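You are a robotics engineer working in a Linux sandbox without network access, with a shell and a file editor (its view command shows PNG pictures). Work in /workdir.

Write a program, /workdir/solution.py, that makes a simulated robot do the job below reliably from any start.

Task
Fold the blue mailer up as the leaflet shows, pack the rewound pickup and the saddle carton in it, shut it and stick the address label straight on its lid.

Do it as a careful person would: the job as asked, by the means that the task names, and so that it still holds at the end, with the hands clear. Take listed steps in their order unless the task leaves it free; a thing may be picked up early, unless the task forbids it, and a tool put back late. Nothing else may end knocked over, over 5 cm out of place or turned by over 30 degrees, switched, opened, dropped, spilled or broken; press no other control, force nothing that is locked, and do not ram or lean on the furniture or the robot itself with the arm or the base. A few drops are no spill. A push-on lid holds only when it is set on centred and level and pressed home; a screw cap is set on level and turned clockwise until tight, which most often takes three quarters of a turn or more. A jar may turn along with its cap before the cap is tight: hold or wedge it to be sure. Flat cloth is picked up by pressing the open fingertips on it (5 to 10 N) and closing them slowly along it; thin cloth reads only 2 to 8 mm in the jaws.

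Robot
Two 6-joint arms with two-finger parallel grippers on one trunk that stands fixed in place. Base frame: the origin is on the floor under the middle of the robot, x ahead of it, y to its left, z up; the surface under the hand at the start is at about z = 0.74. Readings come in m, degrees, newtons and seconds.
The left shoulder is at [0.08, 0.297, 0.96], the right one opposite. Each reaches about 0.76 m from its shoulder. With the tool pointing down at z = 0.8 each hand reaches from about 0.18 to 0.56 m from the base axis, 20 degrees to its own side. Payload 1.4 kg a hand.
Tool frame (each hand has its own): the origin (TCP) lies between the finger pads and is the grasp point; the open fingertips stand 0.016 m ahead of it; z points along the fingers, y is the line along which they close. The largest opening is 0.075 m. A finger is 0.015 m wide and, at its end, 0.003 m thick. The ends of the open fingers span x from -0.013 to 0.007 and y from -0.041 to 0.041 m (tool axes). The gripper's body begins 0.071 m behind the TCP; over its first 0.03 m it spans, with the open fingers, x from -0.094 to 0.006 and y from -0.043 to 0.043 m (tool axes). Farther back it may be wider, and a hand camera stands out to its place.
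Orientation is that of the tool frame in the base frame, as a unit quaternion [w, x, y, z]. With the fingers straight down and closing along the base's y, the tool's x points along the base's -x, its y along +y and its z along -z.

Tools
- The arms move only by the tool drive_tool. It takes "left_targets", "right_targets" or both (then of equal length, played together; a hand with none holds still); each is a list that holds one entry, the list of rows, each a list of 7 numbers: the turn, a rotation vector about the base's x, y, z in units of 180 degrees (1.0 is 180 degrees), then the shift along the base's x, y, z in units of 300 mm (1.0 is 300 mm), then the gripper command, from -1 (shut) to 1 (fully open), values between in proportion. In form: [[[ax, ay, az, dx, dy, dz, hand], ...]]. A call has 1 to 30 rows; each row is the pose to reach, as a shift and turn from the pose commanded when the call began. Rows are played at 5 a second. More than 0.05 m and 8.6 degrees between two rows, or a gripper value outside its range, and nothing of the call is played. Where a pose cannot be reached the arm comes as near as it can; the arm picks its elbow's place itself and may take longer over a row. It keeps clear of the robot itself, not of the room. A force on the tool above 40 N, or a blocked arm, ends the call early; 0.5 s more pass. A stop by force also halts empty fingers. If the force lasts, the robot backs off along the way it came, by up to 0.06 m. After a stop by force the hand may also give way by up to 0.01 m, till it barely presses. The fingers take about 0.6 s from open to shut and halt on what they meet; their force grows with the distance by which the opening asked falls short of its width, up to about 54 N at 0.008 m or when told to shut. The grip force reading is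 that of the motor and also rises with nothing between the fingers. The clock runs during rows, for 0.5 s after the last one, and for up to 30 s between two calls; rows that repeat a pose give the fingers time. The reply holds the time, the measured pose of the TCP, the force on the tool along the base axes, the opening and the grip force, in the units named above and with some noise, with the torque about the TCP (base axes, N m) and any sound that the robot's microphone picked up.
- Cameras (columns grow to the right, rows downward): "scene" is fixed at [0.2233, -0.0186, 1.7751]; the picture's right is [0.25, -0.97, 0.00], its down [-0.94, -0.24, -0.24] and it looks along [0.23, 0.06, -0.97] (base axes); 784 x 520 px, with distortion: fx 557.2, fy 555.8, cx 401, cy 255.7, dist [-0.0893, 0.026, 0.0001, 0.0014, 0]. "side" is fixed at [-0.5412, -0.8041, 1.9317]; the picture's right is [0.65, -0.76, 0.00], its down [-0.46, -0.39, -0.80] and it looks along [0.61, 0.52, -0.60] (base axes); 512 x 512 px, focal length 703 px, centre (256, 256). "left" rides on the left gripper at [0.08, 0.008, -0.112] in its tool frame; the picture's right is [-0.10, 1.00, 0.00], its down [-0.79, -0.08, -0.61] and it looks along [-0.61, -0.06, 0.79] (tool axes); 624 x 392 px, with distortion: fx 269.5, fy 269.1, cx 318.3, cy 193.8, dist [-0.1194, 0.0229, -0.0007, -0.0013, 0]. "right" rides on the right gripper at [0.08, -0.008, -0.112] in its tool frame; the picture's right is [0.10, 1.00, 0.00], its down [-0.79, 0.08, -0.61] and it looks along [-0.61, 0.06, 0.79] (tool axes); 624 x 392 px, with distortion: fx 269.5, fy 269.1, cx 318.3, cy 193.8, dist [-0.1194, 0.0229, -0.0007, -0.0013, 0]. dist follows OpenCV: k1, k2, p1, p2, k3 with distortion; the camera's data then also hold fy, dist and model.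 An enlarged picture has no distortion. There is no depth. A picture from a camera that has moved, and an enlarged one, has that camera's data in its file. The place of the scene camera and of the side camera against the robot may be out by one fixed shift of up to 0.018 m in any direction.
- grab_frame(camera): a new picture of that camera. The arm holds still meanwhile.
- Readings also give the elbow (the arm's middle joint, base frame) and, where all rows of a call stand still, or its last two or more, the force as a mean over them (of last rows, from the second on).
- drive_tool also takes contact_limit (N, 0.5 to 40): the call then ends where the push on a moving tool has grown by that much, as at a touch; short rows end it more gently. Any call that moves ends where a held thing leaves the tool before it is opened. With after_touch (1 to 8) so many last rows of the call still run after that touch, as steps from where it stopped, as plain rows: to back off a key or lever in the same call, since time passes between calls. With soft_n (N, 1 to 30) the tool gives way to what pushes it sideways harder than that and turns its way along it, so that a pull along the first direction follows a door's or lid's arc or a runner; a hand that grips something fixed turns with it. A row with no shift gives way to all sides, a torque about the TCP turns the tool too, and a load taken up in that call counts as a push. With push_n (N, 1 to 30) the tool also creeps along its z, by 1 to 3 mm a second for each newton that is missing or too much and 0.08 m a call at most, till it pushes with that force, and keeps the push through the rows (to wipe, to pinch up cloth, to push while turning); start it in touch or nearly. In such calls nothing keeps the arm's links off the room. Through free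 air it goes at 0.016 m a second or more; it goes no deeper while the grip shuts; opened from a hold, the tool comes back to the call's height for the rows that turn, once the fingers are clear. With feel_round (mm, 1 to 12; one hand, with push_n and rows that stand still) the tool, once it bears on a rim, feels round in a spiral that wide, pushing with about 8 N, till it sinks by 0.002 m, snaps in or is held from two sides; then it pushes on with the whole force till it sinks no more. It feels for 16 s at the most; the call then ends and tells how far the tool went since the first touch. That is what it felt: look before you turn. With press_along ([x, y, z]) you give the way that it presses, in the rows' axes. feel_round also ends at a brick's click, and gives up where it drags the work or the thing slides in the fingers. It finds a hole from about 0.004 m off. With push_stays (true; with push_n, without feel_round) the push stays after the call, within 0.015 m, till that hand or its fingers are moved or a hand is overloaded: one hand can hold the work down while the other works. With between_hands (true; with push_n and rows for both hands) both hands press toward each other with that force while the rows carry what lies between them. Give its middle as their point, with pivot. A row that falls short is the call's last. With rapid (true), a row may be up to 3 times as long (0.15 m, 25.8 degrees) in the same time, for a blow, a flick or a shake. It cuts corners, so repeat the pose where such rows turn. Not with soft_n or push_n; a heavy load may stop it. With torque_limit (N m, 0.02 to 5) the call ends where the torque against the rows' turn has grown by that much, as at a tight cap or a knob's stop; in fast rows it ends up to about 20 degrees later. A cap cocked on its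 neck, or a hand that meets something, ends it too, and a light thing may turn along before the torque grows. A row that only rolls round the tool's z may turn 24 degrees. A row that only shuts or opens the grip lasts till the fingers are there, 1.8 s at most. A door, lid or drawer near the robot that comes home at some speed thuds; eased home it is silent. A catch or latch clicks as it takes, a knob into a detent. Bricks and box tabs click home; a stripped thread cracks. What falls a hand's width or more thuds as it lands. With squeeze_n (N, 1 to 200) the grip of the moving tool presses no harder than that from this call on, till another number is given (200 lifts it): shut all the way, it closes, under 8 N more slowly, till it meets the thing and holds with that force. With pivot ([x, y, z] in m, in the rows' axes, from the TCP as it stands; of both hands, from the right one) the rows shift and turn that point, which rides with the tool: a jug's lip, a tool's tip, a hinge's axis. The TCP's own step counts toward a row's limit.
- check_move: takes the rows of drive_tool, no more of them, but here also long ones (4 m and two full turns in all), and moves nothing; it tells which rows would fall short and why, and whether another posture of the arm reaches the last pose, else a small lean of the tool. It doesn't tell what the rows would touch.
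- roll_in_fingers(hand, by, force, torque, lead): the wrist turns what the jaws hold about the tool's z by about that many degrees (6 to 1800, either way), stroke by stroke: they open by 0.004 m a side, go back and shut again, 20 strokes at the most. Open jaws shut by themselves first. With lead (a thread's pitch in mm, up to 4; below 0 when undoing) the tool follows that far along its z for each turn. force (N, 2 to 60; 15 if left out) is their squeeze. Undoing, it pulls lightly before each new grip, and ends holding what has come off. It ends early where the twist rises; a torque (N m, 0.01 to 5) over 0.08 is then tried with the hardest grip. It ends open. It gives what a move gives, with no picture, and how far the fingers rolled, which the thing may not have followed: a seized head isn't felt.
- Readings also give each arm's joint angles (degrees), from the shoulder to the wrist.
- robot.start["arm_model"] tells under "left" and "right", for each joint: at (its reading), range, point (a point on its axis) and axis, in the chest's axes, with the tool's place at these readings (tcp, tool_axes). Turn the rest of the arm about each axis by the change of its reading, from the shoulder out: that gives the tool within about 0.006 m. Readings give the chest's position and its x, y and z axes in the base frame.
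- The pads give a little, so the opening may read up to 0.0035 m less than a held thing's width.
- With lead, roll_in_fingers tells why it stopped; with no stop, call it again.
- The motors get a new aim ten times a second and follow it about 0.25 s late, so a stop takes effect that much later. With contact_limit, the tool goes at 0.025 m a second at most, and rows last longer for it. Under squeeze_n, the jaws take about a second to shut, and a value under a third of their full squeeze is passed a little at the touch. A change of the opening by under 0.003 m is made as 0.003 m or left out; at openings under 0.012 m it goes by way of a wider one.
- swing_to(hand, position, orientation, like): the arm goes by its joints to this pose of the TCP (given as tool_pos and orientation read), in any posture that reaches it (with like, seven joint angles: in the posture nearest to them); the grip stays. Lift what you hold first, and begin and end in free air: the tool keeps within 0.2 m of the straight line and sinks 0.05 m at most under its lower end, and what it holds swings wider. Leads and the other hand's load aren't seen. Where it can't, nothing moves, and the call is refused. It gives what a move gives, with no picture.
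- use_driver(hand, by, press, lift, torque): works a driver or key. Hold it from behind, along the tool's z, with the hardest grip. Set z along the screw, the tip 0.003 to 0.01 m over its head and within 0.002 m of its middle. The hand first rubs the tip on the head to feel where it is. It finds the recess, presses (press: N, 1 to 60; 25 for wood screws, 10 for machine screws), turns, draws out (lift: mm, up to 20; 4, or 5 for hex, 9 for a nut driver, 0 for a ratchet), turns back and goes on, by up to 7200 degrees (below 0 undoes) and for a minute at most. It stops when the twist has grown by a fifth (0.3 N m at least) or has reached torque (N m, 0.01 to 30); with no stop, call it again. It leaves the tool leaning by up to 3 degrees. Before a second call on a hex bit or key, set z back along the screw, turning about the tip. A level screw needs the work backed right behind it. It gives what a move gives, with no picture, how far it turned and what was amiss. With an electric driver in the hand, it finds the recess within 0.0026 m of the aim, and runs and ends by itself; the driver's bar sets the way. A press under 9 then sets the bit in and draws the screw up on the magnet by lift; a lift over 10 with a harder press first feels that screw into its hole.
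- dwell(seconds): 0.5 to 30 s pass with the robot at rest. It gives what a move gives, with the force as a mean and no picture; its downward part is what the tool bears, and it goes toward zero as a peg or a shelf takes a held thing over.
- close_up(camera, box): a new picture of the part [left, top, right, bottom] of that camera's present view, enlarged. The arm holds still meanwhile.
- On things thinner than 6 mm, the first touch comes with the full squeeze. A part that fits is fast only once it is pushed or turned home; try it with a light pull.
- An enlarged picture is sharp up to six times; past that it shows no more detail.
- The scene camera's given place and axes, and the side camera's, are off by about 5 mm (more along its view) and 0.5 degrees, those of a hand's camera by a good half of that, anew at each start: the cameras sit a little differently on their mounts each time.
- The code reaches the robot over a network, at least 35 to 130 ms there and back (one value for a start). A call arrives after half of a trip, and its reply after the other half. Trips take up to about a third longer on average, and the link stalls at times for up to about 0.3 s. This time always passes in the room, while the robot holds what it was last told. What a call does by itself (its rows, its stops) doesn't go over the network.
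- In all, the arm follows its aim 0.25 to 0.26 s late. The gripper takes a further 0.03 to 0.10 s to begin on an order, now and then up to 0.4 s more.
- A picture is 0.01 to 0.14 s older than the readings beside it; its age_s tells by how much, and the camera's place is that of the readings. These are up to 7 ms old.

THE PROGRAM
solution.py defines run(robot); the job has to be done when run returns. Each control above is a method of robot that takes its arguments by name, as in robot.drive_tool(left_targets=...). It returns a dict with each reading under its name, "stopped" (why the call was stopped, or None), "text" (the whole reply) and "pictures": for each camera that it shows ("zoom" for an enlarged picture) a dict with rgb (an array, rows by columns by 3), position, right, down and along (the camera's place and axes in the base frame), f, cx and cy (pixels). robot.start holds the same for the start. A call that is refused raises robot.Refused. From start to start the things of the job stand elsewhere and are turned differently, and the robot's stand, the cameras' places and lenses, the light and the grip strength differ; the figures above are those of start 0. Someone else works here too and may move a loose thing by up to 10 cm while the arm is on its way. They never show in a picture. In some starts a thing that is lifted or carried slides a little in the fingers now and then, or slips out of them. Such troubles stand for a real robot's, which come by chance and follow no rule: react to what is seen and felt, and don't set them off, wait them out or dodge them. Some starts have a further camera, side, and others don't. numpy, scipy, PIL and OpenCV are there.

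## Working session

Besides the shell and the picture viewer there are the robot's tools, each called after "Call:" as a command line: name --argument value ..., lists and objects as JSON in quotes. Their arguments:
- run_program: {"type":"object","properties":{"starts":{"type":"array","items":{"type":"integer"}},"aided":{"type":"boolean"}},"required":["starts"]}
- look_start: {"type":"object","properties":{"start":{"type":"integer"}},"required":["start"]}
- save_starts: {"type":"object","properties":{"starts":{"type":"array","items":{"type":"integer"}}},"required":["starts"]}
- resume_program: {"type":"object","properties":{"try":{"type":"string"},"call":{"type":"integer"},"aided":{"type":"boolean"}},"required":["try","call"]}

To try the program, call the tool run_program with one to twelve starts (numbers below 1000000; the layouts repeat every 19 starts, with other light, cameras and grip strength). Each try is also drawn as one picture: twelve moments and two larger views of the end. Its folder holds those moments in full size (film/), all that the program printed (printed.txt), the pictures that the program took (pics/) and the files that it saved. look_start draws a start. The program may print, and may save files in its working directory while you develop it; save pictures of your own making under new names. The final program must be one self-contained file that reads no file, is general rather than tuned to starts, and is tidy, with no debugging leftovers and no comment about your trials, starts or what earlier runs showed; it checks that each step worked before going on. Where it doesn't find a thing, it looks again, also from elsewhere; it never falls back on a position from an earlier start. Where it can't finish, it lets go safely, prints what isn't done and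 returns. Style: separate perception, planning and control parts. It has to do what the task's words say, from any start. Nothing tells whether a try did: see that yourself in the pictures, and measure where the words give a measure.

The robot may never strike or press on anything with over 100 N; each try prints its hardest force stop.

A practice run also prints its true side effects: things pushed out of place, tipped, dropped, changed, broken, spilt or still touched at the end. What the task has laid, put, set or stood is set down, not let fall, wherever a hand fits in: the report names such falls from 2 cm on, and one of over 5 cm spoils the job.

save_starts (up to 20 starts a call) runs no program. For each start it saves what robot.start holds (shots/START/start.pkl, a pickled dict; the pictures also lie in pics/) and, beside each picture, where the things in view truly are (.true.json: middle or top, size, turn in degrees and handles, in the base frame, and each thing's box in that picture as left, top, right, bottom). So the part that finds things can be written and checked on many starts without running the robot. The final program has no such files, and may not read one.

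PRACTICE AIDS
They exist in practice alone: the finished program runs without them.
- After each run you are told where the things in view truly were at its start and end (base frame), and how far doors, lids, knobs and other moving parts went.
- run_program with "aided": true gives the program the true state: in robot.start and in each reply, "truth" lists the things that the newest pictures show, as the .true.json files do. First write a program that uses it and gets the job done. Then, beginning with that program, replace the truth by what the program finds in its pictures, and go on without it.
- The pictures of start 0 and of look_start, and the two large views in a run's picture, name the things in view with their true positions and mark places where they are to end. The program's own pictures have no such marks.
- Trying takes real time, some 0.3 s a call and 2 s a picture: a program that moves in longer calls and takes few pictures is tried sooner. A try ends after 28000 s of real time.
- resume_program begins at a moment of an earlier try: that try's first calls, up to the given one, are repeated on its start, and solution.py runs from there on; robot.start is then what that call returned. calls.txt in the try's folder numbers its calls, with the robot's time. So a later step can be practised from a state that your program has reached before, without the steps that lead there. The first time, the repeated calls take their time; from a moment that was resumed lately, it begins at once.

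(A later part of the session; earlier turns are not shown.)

```bash
cd /workdir && cat src/50_planning.py src/57_places.py
```

```text
# ======================================================================================
# Planning: clearances, the hand's attitude along a stroke, routes through free air
# ======================================================================================

CLEAR = np.minimum(2 + 0.08 * BALL_BACK, 11)
CLEAR_IN_TOUCH = np.where(BALL_BACK < 10, -99, np.minimum(0.07 * BALL_BACK - 2, 6))
CLEAR_OF_ROBOT = 14.0
AMPLE = 25.0
FIRM = 6.0


class Stop:
    """A station of a stroke: the poses that may serve, and what the hand does and meets there."""

    def __init__(self, poses, mailer, opening=0.0, force=(0, 0, 0), touch=(), ignore=(), cost=0.0, speed=50.0, toward=None):
        self.poses = np.reshape(poses, (-1, 4, 4))
        self.cost = cost + np.zeros(len(self.poses))
        self.mailer, self.touch, self.ignore = mailer, touch, ignore
        self.opening, self.force, self.speed = opening, np.array(force, float), speed
        self.pose, self.apart, self.toward, self.peak = self.poses[0], False, toward, None

    def at(self, frame):
        """The same stop with the mailer lying elsewhere; one that is apart from the mailer stays where it is."""
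        shift, moved = np.eye(4) if self.apart else frame @ inverse(self.mailer.frame), copy.copy(self)
        moved.poses, moved.pose, moved.force = shift @ self.poses, shift @ self.pose, shift[:3, :3] @ self.force
        moved.mailer = self.mailer.moved(frame)
        return moved


class Room:
    """What the arms have to keep clear of, besides the mailer and each other, and the least slack that a stroke may have."""

    def __init__(self, blocks=(), near_edge=0.0, left_edge=np.inf):
        self.blocks, self.near_edge, self.left_edge, self.least = dict(blocks), near_edge, left_edge, -6.0

    def lenient(self):
        """For carrying out what has been planned, although the mailer is then seen to lie a little differently."""
        room = copy.copy(self)
        room.least = 2 * self.least
        return room

    def slack(self, balls, mailer, touch=(), ignore=(), others=None):
        """For each posture, how much more room its spheres have than they need (AMPLE at most)."""
        points = balls.reshape(-1, 3)
        radii, clear, in_touch = (np.tile(a, len(balls)) for a in (BALL_RADII, CLEAR, CLEAR_IN_TOUCH))
        lowest = points[:, 2] - radii - clear
        slack = np.minimum(points[:, 2] - radii - mailer.frame[2, 3] - (in_touch if "table" in touch else clear), AMPLE)

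        def limit(top, distances, needed):
            low = np.flatnonzero(lowest < top + AMPLE)
            slack[low] = np.minimum(slack[low], distances(points[low], radii[low]) - radii[low] - needed[low])

        limit(PLATFORM.top, lambda at, _: PLATFORM.distances(at), np.maximum(clear, CLEAR_OF_ROBOT))
        for name, block in self.blocks.items():
            if name not in ignore:
                limit(block.top, lambda at, _: block.distances(at), in_touch if name in touch else clear)
        for touched, needed in ((True, in_touch), (False, clear)):
            names = [name for name in PANELS if (name in touch) == touched and name not in ignore]
            limit(mailer.top(), lambda at, r: mailer.distances(at, names, r + AMPLE + 11), needed)
        slack = slack.reshape(len(balls), -1).min(1)
        if others is not None:
            free = np.flatnonzero(slack > self.least)
            slack[free] = np.minimum(slack[free], gaps(balls[free], others) - CLEAR_OF_ROBOT)
        return slack


def gaps(balls, others):
    """The least distance between each posture's spheres and those of the other arm's postures."""
    coarse = (BALL_BACK > 30) | (np.arange(len(BALL_BACK)) % 6 == 0)
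    mine, radii = balls[:, coarse] - others[0, 0], BALL_RADII[coarse]
    least = np.full(len(balls), np.inf)
    for other in others[:, coarse] - others[0, 0]:
        low, high = (other - radii[:, None]).min(0), (other + radii[:, None]).max(0)
        near = (np.maximum(low - mine, mine - high).max(-1) < radii + CLEAR_OF_ROBOT + AMPLE)
        points = mine[near]
        squares = (points ** 2).sum(1) + (other ** 2).sum(1)[:, None] - 2 * other @ points.T
        distances = np.full(near.shape, np.inf, np.float32)
        distances[near] = (np.sqrt(np.maximum(squares, 0)) - radii[:, None]).min(0, initial=np.inf)
        least = np.minimum(least, (distances - radii).min(1))
    return least


def rate(arm, room, stop, chosen, others):
    """What speaks against some of a stop's poses: nearness to joint limits and obstacles.

    For a firm push the motors aim well beyond the pose, and the robot refuses aims that would meet itself."""
    q, joint_slack = arm.solve(stop.poses[chosen])
    cost = np.where(joint_slack < 6 + room.least / 2, np.inf, np.maximum(16 - joint_slack, 0) ** 2 / 50)
    open_ = np.flatnonzero(np.isfinite(cost))
    if len(open_):
        slack = room.slack(arm.balls(q[open_], stop.opening), stop.mailer, stop.touch, stop.ignore, others)
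        force, free = stop.force if stop.peak is None else stop.peak, slack > room.least
        if np.linalg.norm(force) > FIRM and free.any():
            balls = arm.balls(arm.aim(q[open_[free]], force), stop.opening)
            apart = (PLATFORM.distances(balls.reshape(-1, 3)).reshape(len(balls), -1) - BALL_RADII).min(1)
            apart = apart if others is None else np.minimum(apart, gaps(balls, others) + 5)
            slack[free] = np.minimum(slack[free], apart - CLEAR_OF_ROBOT)
        cost[open_] += np.where(slack <= room.least, np.inf, np.maximum(10 - slack, 0) ** 2 / 60 + np.maximum(-slack, 0) * 2)
    return cost


def plan_stroke(arm, room, stops, others=None):
    """Choose a pose at each stop so that the hand keeps clear and turns little; gives the cost, in which the worst stop counts more."""
    trail, total, before = [], None, None
    for stop in stops:
        axes = stop.poses[:, :3, :3].reshape(-1, 9).astype(np.float32)
        if before is None:
            best, came = np.zeros(len(axes)), np.zeros(len(axes), int)
        else:
            squares = np.maximum(3 - axes @ before.T, 0) * 3283
            through = np.where((squares < 33 ** 2) | (squares.size == 1), squares / 500 + np.sqrt(squares) / 40, np.inf) + total
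            best, came = through.min(1), through.argmin(1)
        chosen = np.flatnonzero(np.isfinite(best + stop.cost))
        tightness = rate(arm, room, stop, chosen, others)
        cost = best[chosen] + stop.cost[chosen] + tightness
        keep = np.argsort(cost)[:min(np.isfinite(cost).sum(), 700)]
        if not len(keep):
            return np.inf
        chosen, total = chosen[keep], cost[keep].astype(np.float32)
        trail.append((chosen, came[chosen], tightness[keep]))
        before = axes[chosen]
    place, worst = 0, 0
    for stop, (chosen, came, tightness) in zip(stops[::-1], trail[::-1]):
        stop.pose, worst, place = stop.poses[chosen[place]], max(worst, tightness[place]), came[place]
    return float(total[0] / len(stops) + worst / 4)


def plan_route(arm, room, mailer, start, goal, others):
    """A way through free air between two (pose, opening) pairs, as stops; slow where it is narrow."""
    def state(tip, opening):
        return np.r_[arm.solve(tip)[0], opening]

    def slack(states):
        return room.slack(arm.balls(states[:, :6], states[:, 6]), mailer, others=others)

    def places(states):
        return arm.forward(states[:, :6])[:, :3, 3]

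    def needed(states):
        from_ends = np.linalg.norm(places(states)[:, None] - places(ends), axis=-1)
        return np.minimum((np.minimum(end_slack, 6) - 1.5 + 0.15 * from_ends).min(1), margin)

    def leg(a, b):
        states = a + (b - a) * np.linspace(0, 1, int(np.linalg.norm((b - a) * weights) / 7) + 2)[:, None]
        room_left = slack(states)
        short = needed(states) - room_left
        return states, room_left, states[short.argmax()] if short.max() > 0 else None

    def waypoints(count):
        tips = []
        for tip, _ in (start, goal):
            ways = (-tip[:3, 2], Z, unit(Z - tip[:3, 2]), unit(Z + arm.mirror * Y), unit(Z - X), unit(0.2 * Z + arm.mirror * Y))
            tips += [pose(away * way) @ tip for away in (20, 50, 100, 170) for way in ways]
            for away in np.geomspace(12, 220, count):
                tips.append(pose(away * unit(random.normal(0, 1, 3) + 0.6 * Z)) @ tip @ small_motion([0, 0, 0, *random.normal(0, away / 14, 3)]))
        spots = random.uniform((250, 60, 880), (480, 400, 1060), (60, 3)) * (1, arm.mirror, 1)
        openings = [start[1]] * (len(tips) // 2) + [goal[1]] * (len(tips) // 2 + len(spots))
        q, joint_slack = arm.solve(np.array(tips + [natural_pose(arm, spot, *random.normal(0, (20, 20, 50))) for spot in spots]))
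        states = np.c_[q, openings]
        return np.concatenate([ends, states[(joint_slack > 6) & (slack(states) > needed(states))]])

    def search(nodes, power):
        """Try the shortest way through some nodes; drop its blocked legs, shun others that pass near them, and try again."""
        squares, legs = (((nodes[:, None] - nodes) * weights) ** 2).sum(-1) + 1e-6, {}
        lengths = squares ** (power / 2) + 25
        for _ in range(150 * power):
            before, way = dijkstra(lengths, indices=1, return_predecessors=True)[1], [0]
            if before[0] < 0:
                break
            while way[-1] != 1:
                way.append(before[way[-1]])
            pairs = list(zip(way, way[1:]))
            legs |= {pair: leg(*nodes[list(pair)]) for pair in pairs if pair not in legs}
            blocked = [pair for pair in pairs if legs[pair][2] is not None]
            if not blocked:
                return nodes[way], [legs[pair][:2] for pair in pairs]
            for pair in blocked:
                off = (((nodes - legs[pair][2]) * weights) ** 2).sum(1)
                toward = off[:, None] - off + squares
                share = np.clip(toward / squares / 2, 0, 1)
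                lengths *= 1 + 0.6 * (off[:, None] + share * (share * squares - toward) < 30 ** 2)
                lengths[pair] = lengths[pair[::-1]] = 0
        return None

    weights = np.array([380, 380, 330, 240, 190, 110, 0.6])
    ends = np.array([state(*start), state(*goal)])
    end_slack, random = slack(ends), np.random.default_rng(0)
    for count, power, margin in ((0, 1, 6), (60, 2, 6), (0, 1, 2), (80, 2, 2), (250, 2, -1)):
        found = search(waypoints(count), power)
        if found:
            break
    else:
        raise Setback(f"no free way for the {arm.name} arm")
    stops = []
    for states, room_left in search(np.concatenate([ends, found[0][1:-1]]), 1)[1]:
        speeds = np.clip(50 + 9 * np.array([room_left[max(i - 5, 0):i + 6].min() for i in range(len(states))]), 45, 260)
        stops += [Stop(tip, mailer, opening, speed=speed) for tip, opening, speed in zip(arm.forward(states[:, :6]), states[:, 6], speeds)][1:]
    for stop in stops[-2:]:
        stop.speed = min(stop.speed, 60)
    return stops


def natural_pose(arm, position, pitch=0.0, sideways=0.0, roll=0.0):
    """Fingers down in the arm's own plane, then pitched outward, swung sideways and rolled."""
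    heading = np.degrees(np.arctan2(*(np.asarray(position)[:2] - arm.root[:2])[::-1]))
    return pose(position, turn(Z, heading) @ turn(Y, -pitch) @ turn(X, sideways) @ turn(Z, roll) @ DOWN)


# ======================================================================================
# Planning: which way to do a step, and where the mailer has to lie for it
# ======================================================================================

FAR_ENOUGH = 330.0


class Way:
    """One way to do a step: the hand, what speaks against it, and how its strokes follow from the mailer.

    The strokes are three lists of stops: to take up the card, to bend it, and to leave it. Meanwhile the other hand presses
    the card down at one of the spots, or takes one of the holds. A way that lifts a panel needs it a little off the table."""

    def __init__(self, hand, cost, maker, *details, spots=(), holds=(), lifts=None, pushes=False):
        self.hand, self.cost, self.maker, self.details = hand, cost, maker, details
        self.spots, self.holds, self.lifts, self.pushes = spots, holds, lifts, pushes

    def strokes(self, mailer):
        return self.maker(mailer, *self.details)


def best_way(arms, room, mailer, ways, others=None, helped=False):
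    """The cheapest way that works, alone or with the other hand's help: (cost, way, its strokes with their poses chosen)."""
    rated = []
    for way in sorted(ways, key=lambda way: way.cost):
        if way.cost < min([np.inf] + [entry[0] for entry in rated]) + 3 * helped:
            strokes = way.strokes(mailer)
            rated.append((way.cost + plan_stroke(arms[way.hand], room, sum(strokes, []), others), way, strokes))
    best = (np.inf, None, None)
    for cost, way, strokes in sorted(rated, key=lambda entry: entry[0])[:6]:
        if cost < best[0] - 1.5 * helped:
            cost += best_help(arms, room, way, sum(strokes, []))[0] if helped else 0
            best = (cost, way, strokes) if cost < best[0] else best
    return best


def swept(arm, stops):
    """The arm's spheres at some stops, also where it aims at those with a firm push."""
    postures = [(arm.solve(stop.pose)[0], stop) for stop in stops]
    postures += [(arm.aim(q, stop.force), stop) for q, stop in postures if np.linalg.norm(stop.force) > FIRM]
    return arm.balls(np.array([q for q, _ in postures]), np.array([stop.opening for _, stop in postures]))


def grips(stops):
    """Whether these stops end with the fingers shut on the card."""
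    return stops[-1].opening == 0 < stops[0].opening


def in_place(stops):
    """Those of a way's stops that the other hand helps with: of a way that slides the mailer, just taking hold."""
    if np.allclose(stops[0].mailer.frame, stops[-1].mailer.frame):
        return stops
    return stops[:1 + [stop.opening for stop in stops].index(0)]


def best_help(arms, room, way, stops):
    """What the other hand does best during a way's stops, a pinning stop or a way to hold, and what that adds to their cost."""
    stops = in_place(stops)
    arm, other, mailer = arms[way.hand], arms[OTHER[way.hand]], stops[0].mailer
    free, path, states = plan_stroke(arm, room, stops), swept(arm, stops), [stop.mailer for stop in stops[2::2]]
    best = (np.inf if way.spots or way.holds else 0, None)

    def weigh(help_, cost, held):
        return (cost + plan_stroke(arm, room, stops, swept(other, [held])) - free if cost < best[0] and free < np.inf else np.inf), help_

    for aside in (0, 15, 28, 40) if way.spots else ():
        pin = pin_stop(mailer, way.spots, SIDE[other.name] * aside)
        if best[0] > aside / 20:
            best = min(best, weigh(pin, plan_pin(other, room, pin, states, None if aside else path) + aside ** 2 / 1200, pin), key=lambda entry: entry[0])
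    for hold in way.holds:
        if best[0] > hold.cost:
            take, there, back = hold.strokes(mailer)
            best = min(best, weigh(hold, hold.cost + plan_stroke(other, room, take + there + back), (take + there)[-1]), key=lambda entry: entry[0])
    return best


HAND_OUTLINE = np.array([(x, y, -104) for x in (-81, -7) for y in (-30, 30)] + [(87, 0, -138), (-44, 0, -140), (-44, 0, -181)])
CARD_MARKS = [(name, point) for name, point, _, _ in outline_marks(14)]


def card_points(mailer):
    """Points along the edges of all panels, in the mailer's own frame."""
    frames = mailer.moved(np.eye(4)).panel_frames()
    return np.array([apply(frames[name], point) for name, point in CARD_MARKS])


def clear_places(room, mailer):
    """Poses on the table to which the mailer can slide without touching anything, its own first."""
    places = np.array([flat_pose(x, y, yaw, TABLE) for x in range(260, 441, 20) for y in range(-180, 181, 20)
                       for yaw in range(-130, -49, 10)])
    needed = np.array([(x, y, 0, 1) for x in (-135, 135) for y in (-100, 100)]).T
    corners = places @ needed
    places = places[(corners[:, 0].min(1) > room.near_edge - 25) & (corners[:, 1].max(1) < room.left_edge - 10)]
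    points = card_points(mailer)
    blocks = [*room.blocks.values(), PLATFORM]

    def gap(frames):
        moved = (points @ np.swapaxes(frames[:, :3, :3], 1, 2) + frames[:, None, :3, 3]).reshape(-1, 3).astype(np.float32)
        return np.array([block.distances(moved).reshape(len(frames), -1).min(1) for block in blocks]).T

    now = gap(mailer.frame[None])
    for share in (1, 0.75, 0.5, 0.25):
        if len(places):
            least = 14 if share == 1 else np.minimum(now, 10) - 1
            places = places[(gap(np.array([blend(mailer.frame, place, share) for place in places])) > least).all(1)]
    return np.concatenate([mailer.frame[None], places])


def joint_costs(arm, stops, places):
    """For each place of the mailer, a first guess at a stroke's cost from the joints' limits and the platform."""
    costs, shifts = np.zeros(len(places)), places @ inverse(stops[0].mailer.frame)
    stops = [stop for stop in stops if not stop.apart]
    for stop in stops[:1] + stops[:0:-3]:
        left = np.flatnonzero(np.isfinite(costs))
        poses = shifts[left, None] @ stop.poses[np.argsort(stop.cost)[:60]]
        outline = (poses[..., None, :3, 3] + HAND_OUTLINE @ np.swapaxes(poses[..., :3, :3], -1, -2)).reshape(-1, 3)
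        clear = PLATFORM.distances(outline).reshape(*poses.shape[:2], len(HAND_OUTLINE)).min(-1) > 26
        slack = np.where(clear, arm.solve(poses)[1], 0).max(1)
        costs[left] = np.maximum(costs[left], np.where(slack < 5, np.inf, np.maximum(20 - slack, 0) ** 2 / 100))
    return costs


def find_place(arms, room, mailer, needs):
    """Where to slide the mailer so that each need is met by one of its (way, stops): (cost, pose, ways)."""
    places = clear_places(room, mailer)
    apart = np.linalg.norm(places[:, None, :2, 3] - places[:, :2, 3], axis=-1) + 150 * np.linalg.norm(places[:, None, :2, 0] - places[:, :2, 0], axis=-1)
    travel = apart[0] / 200 + 0.5 * (apart[0] > 0)
    guesses = [np.array([way.cost + joint_costs(arms[way.hand], stops, places) for way, stops in need]) for need in needs]
    best, found = (np.inf, None, None), 0
    for _ in range(150):
        totals = travel + sum(guess.min(0) for guess in guesses)
        k = totals.argmin()
        if totals[k] >= best[0] or found > 5:
            break
        cost, ways = travel[k], []
        for need, guess in zip(needs, guesses):
            i = guess[:, k].argmin()
            way, stops = need[i]
            ways.append(way)
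            stops = [stop.at(places[k]) for stop in stops]
            cost += way.cost + plan_stroke(arms[way.hand], room, stops)
            cost += best_help(arms, room, way, stops)[0] / 2 if cost < best[0] else 0
            if not np.isfinite(cost):
                guess[i] += 0.1 + 0.5 * (apart[k] < 45)
                guess[:, apart[k] < 45] += 0.05
                guess[i, k] = np.inf
                break
        else:
            best, found, travel[k] = min(best, (cost, places[k], ways), key=lambda x: x[0]), found + 1, np.inf
    return best


def carried(way, goal):
    """A way of gripping the card, with the mailer slid to another place before it is let go."""
    def strokes(mailer):
        take, there, back = way.strokes(mailer)
        return take, there + carry((take + there)[-1], goal), [stop.at(goal) for stop in back]
    return Way(way.hand, way.cost, strokes, spots=way.spots, lifts=way.lifts)


def place_for(arms, room, mailer, steps):
    """Where the mailer lies best for the first of some steps, and for as many of the next as may be."""
    needs, state = [], mailer
    for step in steps:
        needs.append([(way, sum(way.strokes(state), [])) for way in step(state)])
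        state = needs[-1][0][1][-1].mailer
    found = [find_place(arms, room, mailer, needs[:count]) for count in range(1, len(needs) + 1)]
    return min(enumerate(found), key=lambda entry: entry[1][0] - 4.5 * entry[0])[1][1]


def distance_from_work(mailer, frame):
    """How far a thing lies from where the blank is now, and from where it and the hands will be."""
    at = frame[:3, 3]
    return min(2.2 * mailer.distances(at[None])[0] + 100, *(np.linalg.norm((at - middle)[:2]) for middle in (mailer.point(0, 0), (350, 0, 0))))


def parking_places(arm, room, mailer, name):
    """Free places on the table for a thing within an arm's reach, as (pose, cost), the farthest from the work first."""
    outline = box_corners(np.add(SIZES[name], (0, 24, 0)) * (1, 1, 0), (0, 0, 8))
    outline = np.concatenate([outline * (share, 1, 1) for share in (1, 0.5, 0)])
    places, others = [], [mailer] + [block for other, block in room.blocks.items() if other != name]
    for x, y, yaw in itertools.product(range(220, 601, 20), room.left_edge - np.arange(40, 170, 15), (0, 45, 90, 135)):
        frame = flat_pose(x, y, yaw, TABLE)
        points = apply(frame, outline)
        on_table = points[:, 1].max() < room.left_edge - 8 and points[:, 0].min() > room.near_edge + 15
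        in_reach = arm.solve(natural_pose(arm, frame[:3, 3], 12))[1] > 9
        if on_table and in_reach and all(thing.distances(points).min() > 18 for thing in others):
            places.append((frame, max(FAR_ENOUGH - distance_from_work(mailer, frame), 0) / 12 + abs(x - 480) / 150))
    return sorted(places, key=lambda place: place[1])
```

```bash
cd /workdir && cat src/60_control.py; sed -n 1,290p src/70_job.py
```

```text
# ======================================================================================
# Control
# ======================================================================================

HARDEST_PUSH = 8.5


class Rig:
    """Drives the arms along true fingertip poses and takes calibrated pictures."""

    def __init__(self, robot):
        self.robot = robot
        self.reply = start = robot.start
        self.arms = {hand: Arm(hand, start["arm_model"][hand], start["chest position"]) for hand in HANDS}
        self.calibration = Calibration(self.arms)
        self.lenses = {name: View(picture) for name, picture in start["pictures"].items()}
        self.mounts = {hand: inverse(self.read_tip(hand)) @ self.lenses[hand].given for hand in HANDS}
        self.command = {hand: self.read_tip(hand) for hand in HANDS}
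        self.grip = dict.fromkeys(HANDS, FULL_OPENING)
        self.unsure = set()
        self.clicks = 0

    def read_tip(self, hand):
        w, x, y, z = self.reply[f"{hand}_orientation"]
        axes = Rotation.from_quat([x, y, z, w]).as_matrix()
        return pose(1000 * np.array(self.reply[f"{hand}_tool_pos"]), axes) @ TIP_IN_TOOL

    def motor(self, hand):
        return np.radians(np.array(self.reply[f"{hand}_joint angles"])[REAL_JOINTS])

    def tip(self, hand):
        """Where the fingertips truly are."""
        arm = self.arms[hand]
        return arm.forward(arm.true_joints(arm.solve(self.read_tip(hand))[0]))

    def opening(self, hand):
        return 1000 * self.reply[f"{hand}_opening"]

    def force(self, hand):
        return np.array(self.reply[f"{hand}_wrist_force"])

    def balls(self, hand):
        return self.arms[hand].balls(self.arms[hand].solve(self.tip(hand))[0][None], self.opening(hand))

    def claims(self, hand):
        """The spheres that the other arm has to keep clear of: where this one is, and where it is told to be."""
        arm = self.arms[hand]
        return np.concatenate([self.balls(hand), arm.balls(arm.solve(self.command[hand])[0][None], self.opening(hand))])

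    def commanded(self, hand, stop):
        """The pose to command so that the fingertips truly come to a stop's pose and press with its force."""
        arm = self.arms[hand]
        q, slack = arm.solve(stop.pose)
        if slack < -12:
            raise Trouble(f"a pose is out of the {hand} arm's reach")
        return arm.forward(arm.aim(q, stop.force))

    def follow(self, hand, stops, hold=1, **options):
        """Move a hand through some stops and keep it at the last for some rows; gives False if the robot cut the move short."""
        poses = np.array([self.command[hand]] + [self.commanded(hand, stop) for stop in stops])
        grips = np.array([self.grip[hand]] + [stop.opening for stop in stops])
        steps = np.array([stop.speed for stop in stops]) / 5
        durations = [np.linalg.norm(np.diff(poses[:, :3, 3], axis=0), axis=1) / np.minimum(steps, 42),
                     np.linalg.norm(turn_between(poses[:-1], poses[1:]), axis=1) / np.minimum(steps * 0.6, 7.5),
                     np.abs(np.diff(grips)) / (2 * steps)]
        clock = np.r_[0, np.cumsum(1e-6 + np.max(durations, 0))]
        times = np.r_[np.linspace(0, clock[-1], int(np.ceil(clock[-1])) + 1)[1:], [clock[-1]] * hold]
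        places = np.interp(times, clock, np.arange(len(clock)))
        legs = np.minimum(places.astype(int), len(stops) - 1)
        rows = [(blend(*poses[leg:leg + 2], place - leg), grip) for leg, place, grip in zip(legs, places, np.interp(times, clock, grips))]
        nudges = 0
        while rows:
            played, why = self.send(hand, rows[:30], **options)
            rows = rows[played:]
            if "out of reach" in why and nudges < 6:
                nudges, away = nudges + 1, self.arms[hand].mirror * Y if "other arm" in why else X
                rows = [(pose((3 + nudges) * max(1 - i / 10, 0) * away) @ tip, grip) for i, (tip, grip) in enumerate(rows)]
            elif why and "left the tool" not in why:
                return False
            if why:
                rows = self.lead_in(hand, *rows[0]) + rows[1:]
        return True

    def push(self, hand, stops):
        """Follow stops that press on the card; where the fingers lag, press harder until they get there."""
        arm, more = self.arms[hand], 0.0
        for stop in stops:
            way, q = unit(stop.force if stop.toward is None else stop.toward), arm.solve(stop.pose)[0]
            give, planned = (arm.forward(q + arm.lead(q, way)) - stop.pose)[:3, 3] @ way, stop.force @ way
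            for _ in range(4):
                more = np.clip(more, -planned, HARDEST_PUSH - planned)
                self.follow(hand, [Stop(stop.pose, stop.mailer, stop.opening, stop.force + more * way, speed=stop.speed)], hold=0)
                lag, hardest = (stop.pose - self.tip(hand))[:3, 3] @ way, planned + more > HARDEST_PUSH - 0.1
                more += 0.9 * lag / give
                if lag < 3 or hardest:
                    break

    def lead_in(self, hand, tip, grip):
        """Rows from the present command to another that is near."""
        return [(blend(self.command[hand], tip, share), grip) for share in (0.25, 0.5, 0.75, 1)]

    def send(self, hand, rows, **options):
        """Play (pose, opening) rows; gives how many were played and, if not all, why."""
        before = self.command[hand]
        start, tools = before @ inverse(TIP_IN_TOOL), np.array([tip for tip, _ in rows]) @ inverse(TIP_IN_TOOL)
        targets = np.c_[turn_between(start, tools) / 180, (tools - start)[:, :3, 3] / 300, [2 * grip / FULL_OPENING - 1 for _, grip in rows]]
        self.reply = self.robot.drive_tool(**{f"{hand}_targets": [targets.tolist()]}, **options)
        self.clicks += "click" in self.reply["text"]
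        short = re.search(r"out of reach.*?row (\d+)(.*?)(?:short by ([\d.]+) m|$)", self.reply["text"], re.M)
        why = self.reply["stopped"] or (short[0] if short else "")
        row = re.search(r"row (\d+)", why)
        last = min(int(row[1]), len(rows)) - 1 if row else len(rows) - 1
        self.command[hand], self.grip[hand] = rows[last]
        if self.reply["stopped"]:
            self.take_readings(renew=OTHER[hand] if "left the tool" in why else None)
        elif short:
            before = rows[last - 1][0] if last else before
            step = np.linalg.norm((self.command[hand] - before)[:3, 3]) + 1e-6
            self.command[hand] = blend(self.command[hand], before, min(1000 * float(short[3] or 0) / step, 1))
            self.unsure.add(hand)
        return last + (not why), why

    def take_readings(self, renew):
        """After a stop both arms are told to stay where they are; one of them may have its push renewed."""
        pushing, self.command = self.command, {hand: self.read_tip(hand) for hand in HANDS}
        self.unsure = set(HANDS)
        if renew and np.linalg.norm((pushing[renew] - self.command[renew])[:3, 3]) > 8:
            self.send(renew, self.lead_in(renew, pushing[renew], self.grip[renew]))

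    def settle(self, hand):
        """After a stop or a row that fell short it is not known just where a hand is told to be; in free air, tell it anew."""
        if hand in self.unsure:
            tip = self.read_tip(hand)
            with contextlib.suppress(self.robot.Refused):
                self.reply = self.robot.swing_to(hand=hand, position=self.reply[f"{hand}_tool_pos"], like=self.reply[f"{hand}_joint angles"],
                                                 orientation=self.reply[f"{hand}_orientation"])
            self.command[hand] = tip
            self.unsure.remove(hand)

    def wait(self, seconds):
        self.reply = self.robot.dwell(seconds=seconds)

    def look(self, camera, around=None, radius=None):
        """A picture, enlarged to a ball round a point if one is given."""
        if around is None:
            self.reply = self.reply | self.robot.grab_frame(camera=camera)
            return self.placed(View(self.reply["pictures"][camera]), camera)
        lens = self.lenses[camera]
        frame = self.camera_frame(camera)
        half = radius * lens.focal[0] / np.linalg.norm(around - frame[:3, 3]) * lens.size / lens.size[1]
        half = np.clip(half, lens.size / 12, lens.size / 2 - 1)
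        middle = np.clip(lens.project(around, frame), half, lens.size - half)
        self.reply = self.reply | self.robot.close_up(camera=camera, box=[int(v) for v in (*middle - half, *middle + half)])
        return self.placed(View(self.reply["pictures"]["zoom"]), camera)

    def camera_frame(self, camera):
        mount = small_motion(self.calibration.mounts.get(camera, np.zeros(6)))
        return (self.tip(camera) @ self.mounts[camera] if camera in HANDS else self.lenses[camera].given) @ mount

    def placed(self, view, camera):
        if camera in HANDS:
            arm = self.arms[camera]
            view.hand, view.mount = camera, self.mounts[camera]
            view.motor = arm.solve(self.read_tip(camera))[0]
            view.sag = arm.sag(view.motor)
        view.frame = self.camera_frame(camera)
        view.arms = np.concatenate([np.c_[self.balls(hand)[0], BALL_RADII] for hand in HANDS])
        return view


# ======================================================================================
# The job: finding things, moving about, holding and shifting the mailer
# ======================================================================================

CALIBRATION_POSES = [(0, 0, 0, 0, 170), (25, 30, 80, -30, 110), (-20, -30, 70, 30, 120), (30, -25, -20, 0, 100),
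                     (-15, 30, -70, 20, 120), (20, 0, -100, -20, 130), (-25, 0, 20, 40, 90), (35, 10, 110, 0, 90)]
LOOKOUTS = ((400, 250, 990), (400, 60, 990))
HAUNTS = {"leaflet": ((660, 0), 220, np.arange(-110, -69, 3)), "feeder": ((450, -330), 220, np.arange(-150, -29, 6))}


class Worker:
    """What all steps share: what is known of the things, and moves through free air."""

    def __init__(self, robot):
        self.rig = Rig(robot)
        self.room = Room()
        self.mailer = Mailer(pose(WORK_AREA))
        self.doubts = dict.fromkeys(PANELS, 1.0)
        self.fast = {}
        self.things = {}
        self.packed = {}
        self.pins = {}

    def note(self, name, frame):
        self.things[name], self.room.blocks[name] = frame, obstacle(name, frame)

    def outlooks(self):
        """Pictures of the whole table: from above with the arms out of the way, then from each hand."""
        rig = self.rig
        for hand in HANDS:
            self.park(hand, FULL_OPENING)
        yield rig.look("scene")
        for hand in HANDS:
            for x, y, z in LOOKOUTS:
                self.go(hand, natural_pose(rig.arms[hand], (x, -SIDE[hand] * y, z), 20), FULL_OPENING)
                yield rig.look(hand)
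                yield rig.look("scene")
            self.park(hand, FULL_OPENING)

    def find(self, name, *haunts):
        """Look for a thing in some regions (middle, reach, yaws), from one place after another."""
        for view in self.outlooks():
            for haunt in haunts:
                frame = find_figure(view, FIGURES[name], *haunt)
                if frame is not None:
                    return frame
        raise Trouble(f"the {name} is not to be seen")

    def survey(self):
        """Find the table's edges and the things on it."""
        self.room = Room(self.room.blocks, *table_edges(next(self.outlooks())))
        for name, haunt in HAUNTS.items():
            self.note(name, self.find(name, haunt))
        for name in ITEMS:
            self.note(name, self.find(name, ((400, self.room.left_edge - 230), 240, np.arange(0, 180, 8))))

    def calibration_pose(self, hand, pitch, sideways, roll, x, height):
        """A pose from which a hand's camera sees the flat blank, as near to a given attitude as there is room for."""
        arm, s = self.rig.arms[hand], SIDE[hand]
        for share in np.arange(1, 0, -0.1):
            position = np.maximum(self.mailer.point(x, 30, height + 40 * (1 - share)), (340 - 40 * share, -np.inf, 0))
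            tip = natural_pose(arm, position, share * pitch, share * sideways * s, share * roll * s)
            q, slack = arm.solve(tip)
            balls = arm.balls(q[None], FULL_OPENING)
            if slack > 4 and self.room.slack(balls, self.mailer)[0] > 12 and (balls[0, :, 2] - BALL_RADII).min() > TABLE + 60:
                return tip
        return None

    def calibrate(self):
        """Look at the flat blank from all round, to learn what the arms' readings and the cameras' data are off by."""
        rig, calibration = self.rig, self.rig.calibration

        def sight(view, reach):
            found = read_blank(view, self.mailer.point(0, 0), reach, yaw_of(self.mailer.frame) + np.arange(-8, 9, 2))
            calibration.sightings += [(view, found[1])] if found else []
            return found

        self.mailer = Mailer(self.find("blank", ((330, 0), 240, np.arange(-150, -29, 3))))
        for hand in HANDS:
            self.park(hand, FULL_OPENING)
        self.mailer = Mailer((sight(rig.look("scene", self.mailer.point(0, 60), 260), 21) or [self.mailer.frame])[0])
        for hand in HANDS:
            for tip in (self.calibration_pose(hand, *wish) for wish in CALIBRATION_POSES):
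                if tip is not None:
                    self.go(hand, tip, FULL_OPENING)
                    view = rig.look(hand)
                    calibration.fingertips[hand] += [(view, *found) for found in open_fingertips(view)]
                    sight(view, 45)
            self.park(hand, FULL_OPENING)
        if min(sum(view.hand == hand for view, _ in calibration.sightings) for hand in HANDS) < 4:
            raise Setback("the blank was not seen often enough")
        self.mailer = Mailer(calibration.solve(self.mailer.frame))

    def fit(self, view, mailer):
        """Take the mailer as a picture has it; gives whether it was made out near a guess."""
        solid = np.concatenate([view.arms] + [spheres_in(name, mailer.frame @ berth) for name, berth in self.packed.items()])
        doubts = {name: max(doubt, 2 + 3 * (mailer.angles[name] > 8)) for name, doubt in self.doubts.items()}
        fast = self.fast | ({} if mailer.angles["base"] else {"base": 0})
        guess = mailer.moved(flat_pose(*mailer.frame[:2, 3], yaw_of(mailer.frame), TABLE)).folded(fast)
        sight = see_mailer(view, guess, solid, doubts | dict.fromkeys(fast, 1e-6))
        if sight.good:
            self.mailer = sight.levelled(self.rig.tip(view.hand)[:3, 3] if view.hand else mailer.point(0, 0)).folded(fast)
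            self.doubts = sight.doubts
        return sight.good

    def observe(self, camera):
        rig = self.rig
        return self.fit(rig.look(camera) if camera in HANDS else rig.look(camera, self.mailer.point(0, 20, 40), 230), self.mailer)

    def check(self, hand, shift=np.inf):
        """Make sure that the mailer is as it is believed to be, by a hand's camera or else from above."""
        was = self.mailer.frame
        if not self.observe(hand) and not self.observe("scene"):
            raise Setback("the mailer is not as expected")
        if np.linalg.norm((self.mailer.frame - was)[:2, 3]) + 1.5 * np.linalg.norm(turn_between(was, self.mailer.frame)) > shift:
            raise Setback("the mailer has moved")

    def locate(self):
        """Find the mailer wherever it is, with its loose creases more and more in doubt."""
        for looks, view in enumerate(self.outlooks()):
            self.doubts = {name: max(doubt, min(5 + 5 * looks, 12)) for name, doubt in self.doubts.items()}
            frame = search_figure(view, card_figure(self.mailer), self.mailer.point(0, 0), 180, yaw_of(self.mailer.frame) + np.arange(-60, 61, 4))[0]
            view = view if view.hand else self.rig.look("scene", apply(frame, (0, 20, 40)), 230)
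            if self.fit(view, self.mailer) or self.fit(view, self.mailer.moved(frame)):
                return
        raise Trouble("the mailer cannot be made out")

    def go(self, hand, goal, opening):
        rig = self.rig
        for _ in range(3):
            self.come_free(hand)
            rig.settle(hand)
            start = rig.tip(hand), rig.grip[hand]
            if rig.follow(hand, plan_route(rig.arms[hand], self.room, self.mailer, start, (goal, opening), rig.claims(OTHER[hand]))):
                return
        raise Setback(f"the {hand} arm does not get through")

    def draw_back(self, hand, distances, enough):
        """Move a hand back or up by the least of some distances that gives it enough room, or else the most room."""
        rig, arm = self.rig, self.rig.arms[hand]
        tip = rig.tip(hand)
        poses = np.array([pose(away * unit(up * Z - tip[:3, 2])) @ tip for away in distances for up in (1, 0, 4)])
        q, reach = arm.solve(poses)
        slack = np.where(reach > 2, self.room.slack(arm.balls(q, rig.grip[hand]), self.mailer, others=rig.claims(OTHER[hand])), -99)
        if slack.max() > -1:
            rig.follow(hand, [Stop(poses[np.argmax(np.minimum(slack, enough))], self.mailer, rig.grip[hand], speed=70)])

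    def come_free(self, hand):
        """Draw the fingers back if they may be touching the card."""
        if self.room.slack(self.rig.balls(hand), self.mailer)[0] < -1:
            self.draw_back(hand, (20, 40, 60), 4)

    def let_go(self):
        """Take both hands off the mailer and up, without trusting what is believed of it."""
        for hand in HANDS:
            self.unpin(hand)
            if self.rig.tip(hand)[2, 3] < self.mailer.top() + 40:
                self.draw_back(hand, (130, 100, 70, 40), 0)

    def park(self, hand, opening=0.0):
        self.unpin(hand)
        goal = natural_pose(self.rig.arms[hand], (300, -SIDE[hand] * 430, 1000), 14)
        if np.linalg.norm((goal - self.rig.tip(hand))[:3, 3]) > 30:
            self.go(hand, goal, opening)

    def unpin(self, hand):
        if hand in self.pins:
            self.rig.follow(hand, self.pins.pop(hand)[1:])


class Handler(Worker):
    """Carries out the ways of doing a step, with the other hand holding the mailer."""

    def make_room(self, hand, stops):
        """Take the other hand away if it is near these stops."""
        if OTHER[hand] not in self.pins and gaps(swept(self.rig.arms[hand], stops[::2]), self.rig.claims(OTHER[hand])).min() < 35:
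            self.park(OTHER[hand])

    def pinning(self, hand):
        """The spheres of the other arm if it holds the card down."""
        return self.rig.claims(OTHER[hand]) if OTHER[hand] in self.pins else None

    def still_helps(self, way, stops):
        """Whether the other hand presses the card down well enough for a way's stops where it is."""
        rig, hand = self.rig, OTHER[way.hand]
        old, arm, room = self.pins.get(hand, [None])[0], rig.arms[way.hand], self.room
        return (old and any(np.linalg.norm(old.mailer.point(x, y) - old.pose[:3, 3]) < 12 for x, y, _ in way.spots)
                and all(room.slack(rig.balls(hand), stop.mailer, old.touch)[0] > -3 for stop in stops[::2])
                and plan_stroke(arm, room, stops) + 1 > plan_stroke(arm, room, stops, rig.claims(hand)))

    def help_with(self, way):
        """Have the other hand hold the mailer as a way needs it, or go out of the way."""
        hand, stops = OTHER[way.hand], sum(way.strokes(self.mailer), [])
        if not way.spots and not way.holds:
            self.park(hand)
        elif not self.still_helps(way, in_place(stops)):
            help_ = best_help(self.rig.arms, self.room.lenient(), way, stops)[1]
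            if help_ is None:
                raise Setback("no way to hold the mailer")
            for either in HANDS:
                self.unpin(either)
            self.pin(hand, help_) if way.spots else self.hold(help_)

    def pin(self, hand, pin):
        self.approach(hand, [Stop(pose(15 * Z) @ pin.pose, self.mailer)])
        pin = pin.at(self.mailer.frame)
        self.rig.follow(hand, [Stop(pin.pose, self.mailer, 0, -Z, speed=30), pin])
        self.pins[hand] = [pin, Stop(pin.pose, self.mailer, speed=40), Stop(pose(15 * Z) @ pin.pose, self.mailer)]

    def hold(self, way):
        """Have a hand do a way's strokes but for leaving the card."""
        self.approach(way.hand, sum(self.choose([way])[1], []))
        take, there, back = self.choose([way])[1]
        self.take_up(way.hand, take)
        self.play(way.hand, there, hold=3)
        self.pins[way.hand] = (take + there)[-1:] + back

    def choose(self, ways, others=None):
        """The best of some ways and its strokes."""
        cost, way, strokes = best_way(self.rig.arms, self.room.lenient(), self.mailer, ways, others)
        if way is None:
            raise Setback("no way to reach the card")
        return way, strokes

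    def way_for(self, *steps):
        """The way to do the first of some steps, after sliding the mailer to a better place if need be."""
        for attempt in range(5):
            cost, way, _ = best_way(self.rig.arms, self.room, self.mailer, steps[0](self.mailer), helped=True)
            if cost < 7 + 2 * attempt or attempt == 4:
                break
            goal = place_for(self.rig.arms, self.room, self.mailer, steps)
            slide = None if goal is None or np.allclose(goal, self.mailer.frame) else self.carrying(holding_ways(self.mailer), goal)
            if slide is None:
                break
            self.perform(slide)
        if way is None:
            raise Setback("no place for the mailer where the card can be reached")
        return way

    def carrying(self, ways, goal):
        """The best of some grips, with the mailer slid to a place or as near to it as one grip allows."""
        for share in (1, 0.75, 0.5, 0.3) if goal is not None else ():
            part_way = blend(self.mailer.frame, goal, share)
            way = best_way(self.rig.arms, self.room, self.mailer, [carried(way, part_way) for way in ways])[1]
            if way:
                return way
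        return None

    def approach(self, hand, stops):
        """Bring a hand to the first of some stops and look at the mailer from there."""
        self.unpin(hand)
        self.make_room(hand, stops)
        self.go(hand, stops[0].pose, stops[0].opening)
        self.check(hand, 24)

    def take_up(self, hand, stops):
        """Play the stops that take up the card; make sure that it is between the fingers, or else that it did not block them."""
        was = self.mailer
        self.play(hand, stops, hold=4)
        if self.rig.opening(hand) < 1 if grips(stops) else np.linalg.norm((self.rig.tip(hand) - stops[-1].pose)[:3, 3]) > 12:
            self.play(hand, stops[::-1])
            self.expect(was)
            raise Setback("the fingers missed the card")

    def play(self, hand, stops, hold=1):
        if stops:
            self.rig.follow(hand, stops, hold)
            self.expect(stops[-1].mailer)

    def push(self, hand, stops):
        self.rig.push(hand, stops)
        self.expect(stops[-1].mailer)

    def expect(self, mailer):
        self.doubts |= {name: 12.0 for name in PANELS if abs(mailer.angles[name] - self.mailer.angles[name]) > 4}
        self.mailer = mailer

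    def loosen(self, panel):
        """Pry up a panel that is too near the table for a finger to get under it."""
        for _ in range(3):
            if self.mailer.rise(panel) < (12 if panel.endswith("inner") else 5):
                self.perform(self.choose(pry_ways(self.mailer, panel))[0])

    def perform(self, way, seconds=0, finish=None):
        """Take up the card, bend it, hold it so for a while or finish it off, and leave it."""
        hand, other = way.hand, OTHER[way.hand]
        if way.lifts:
            self.loosen(way.lifts)
        slides = not np.allclose(way.strokes(self.mailer)[-1][-1].mailer.frame, self.mailer.frame)
        self.unpin(hand)
```

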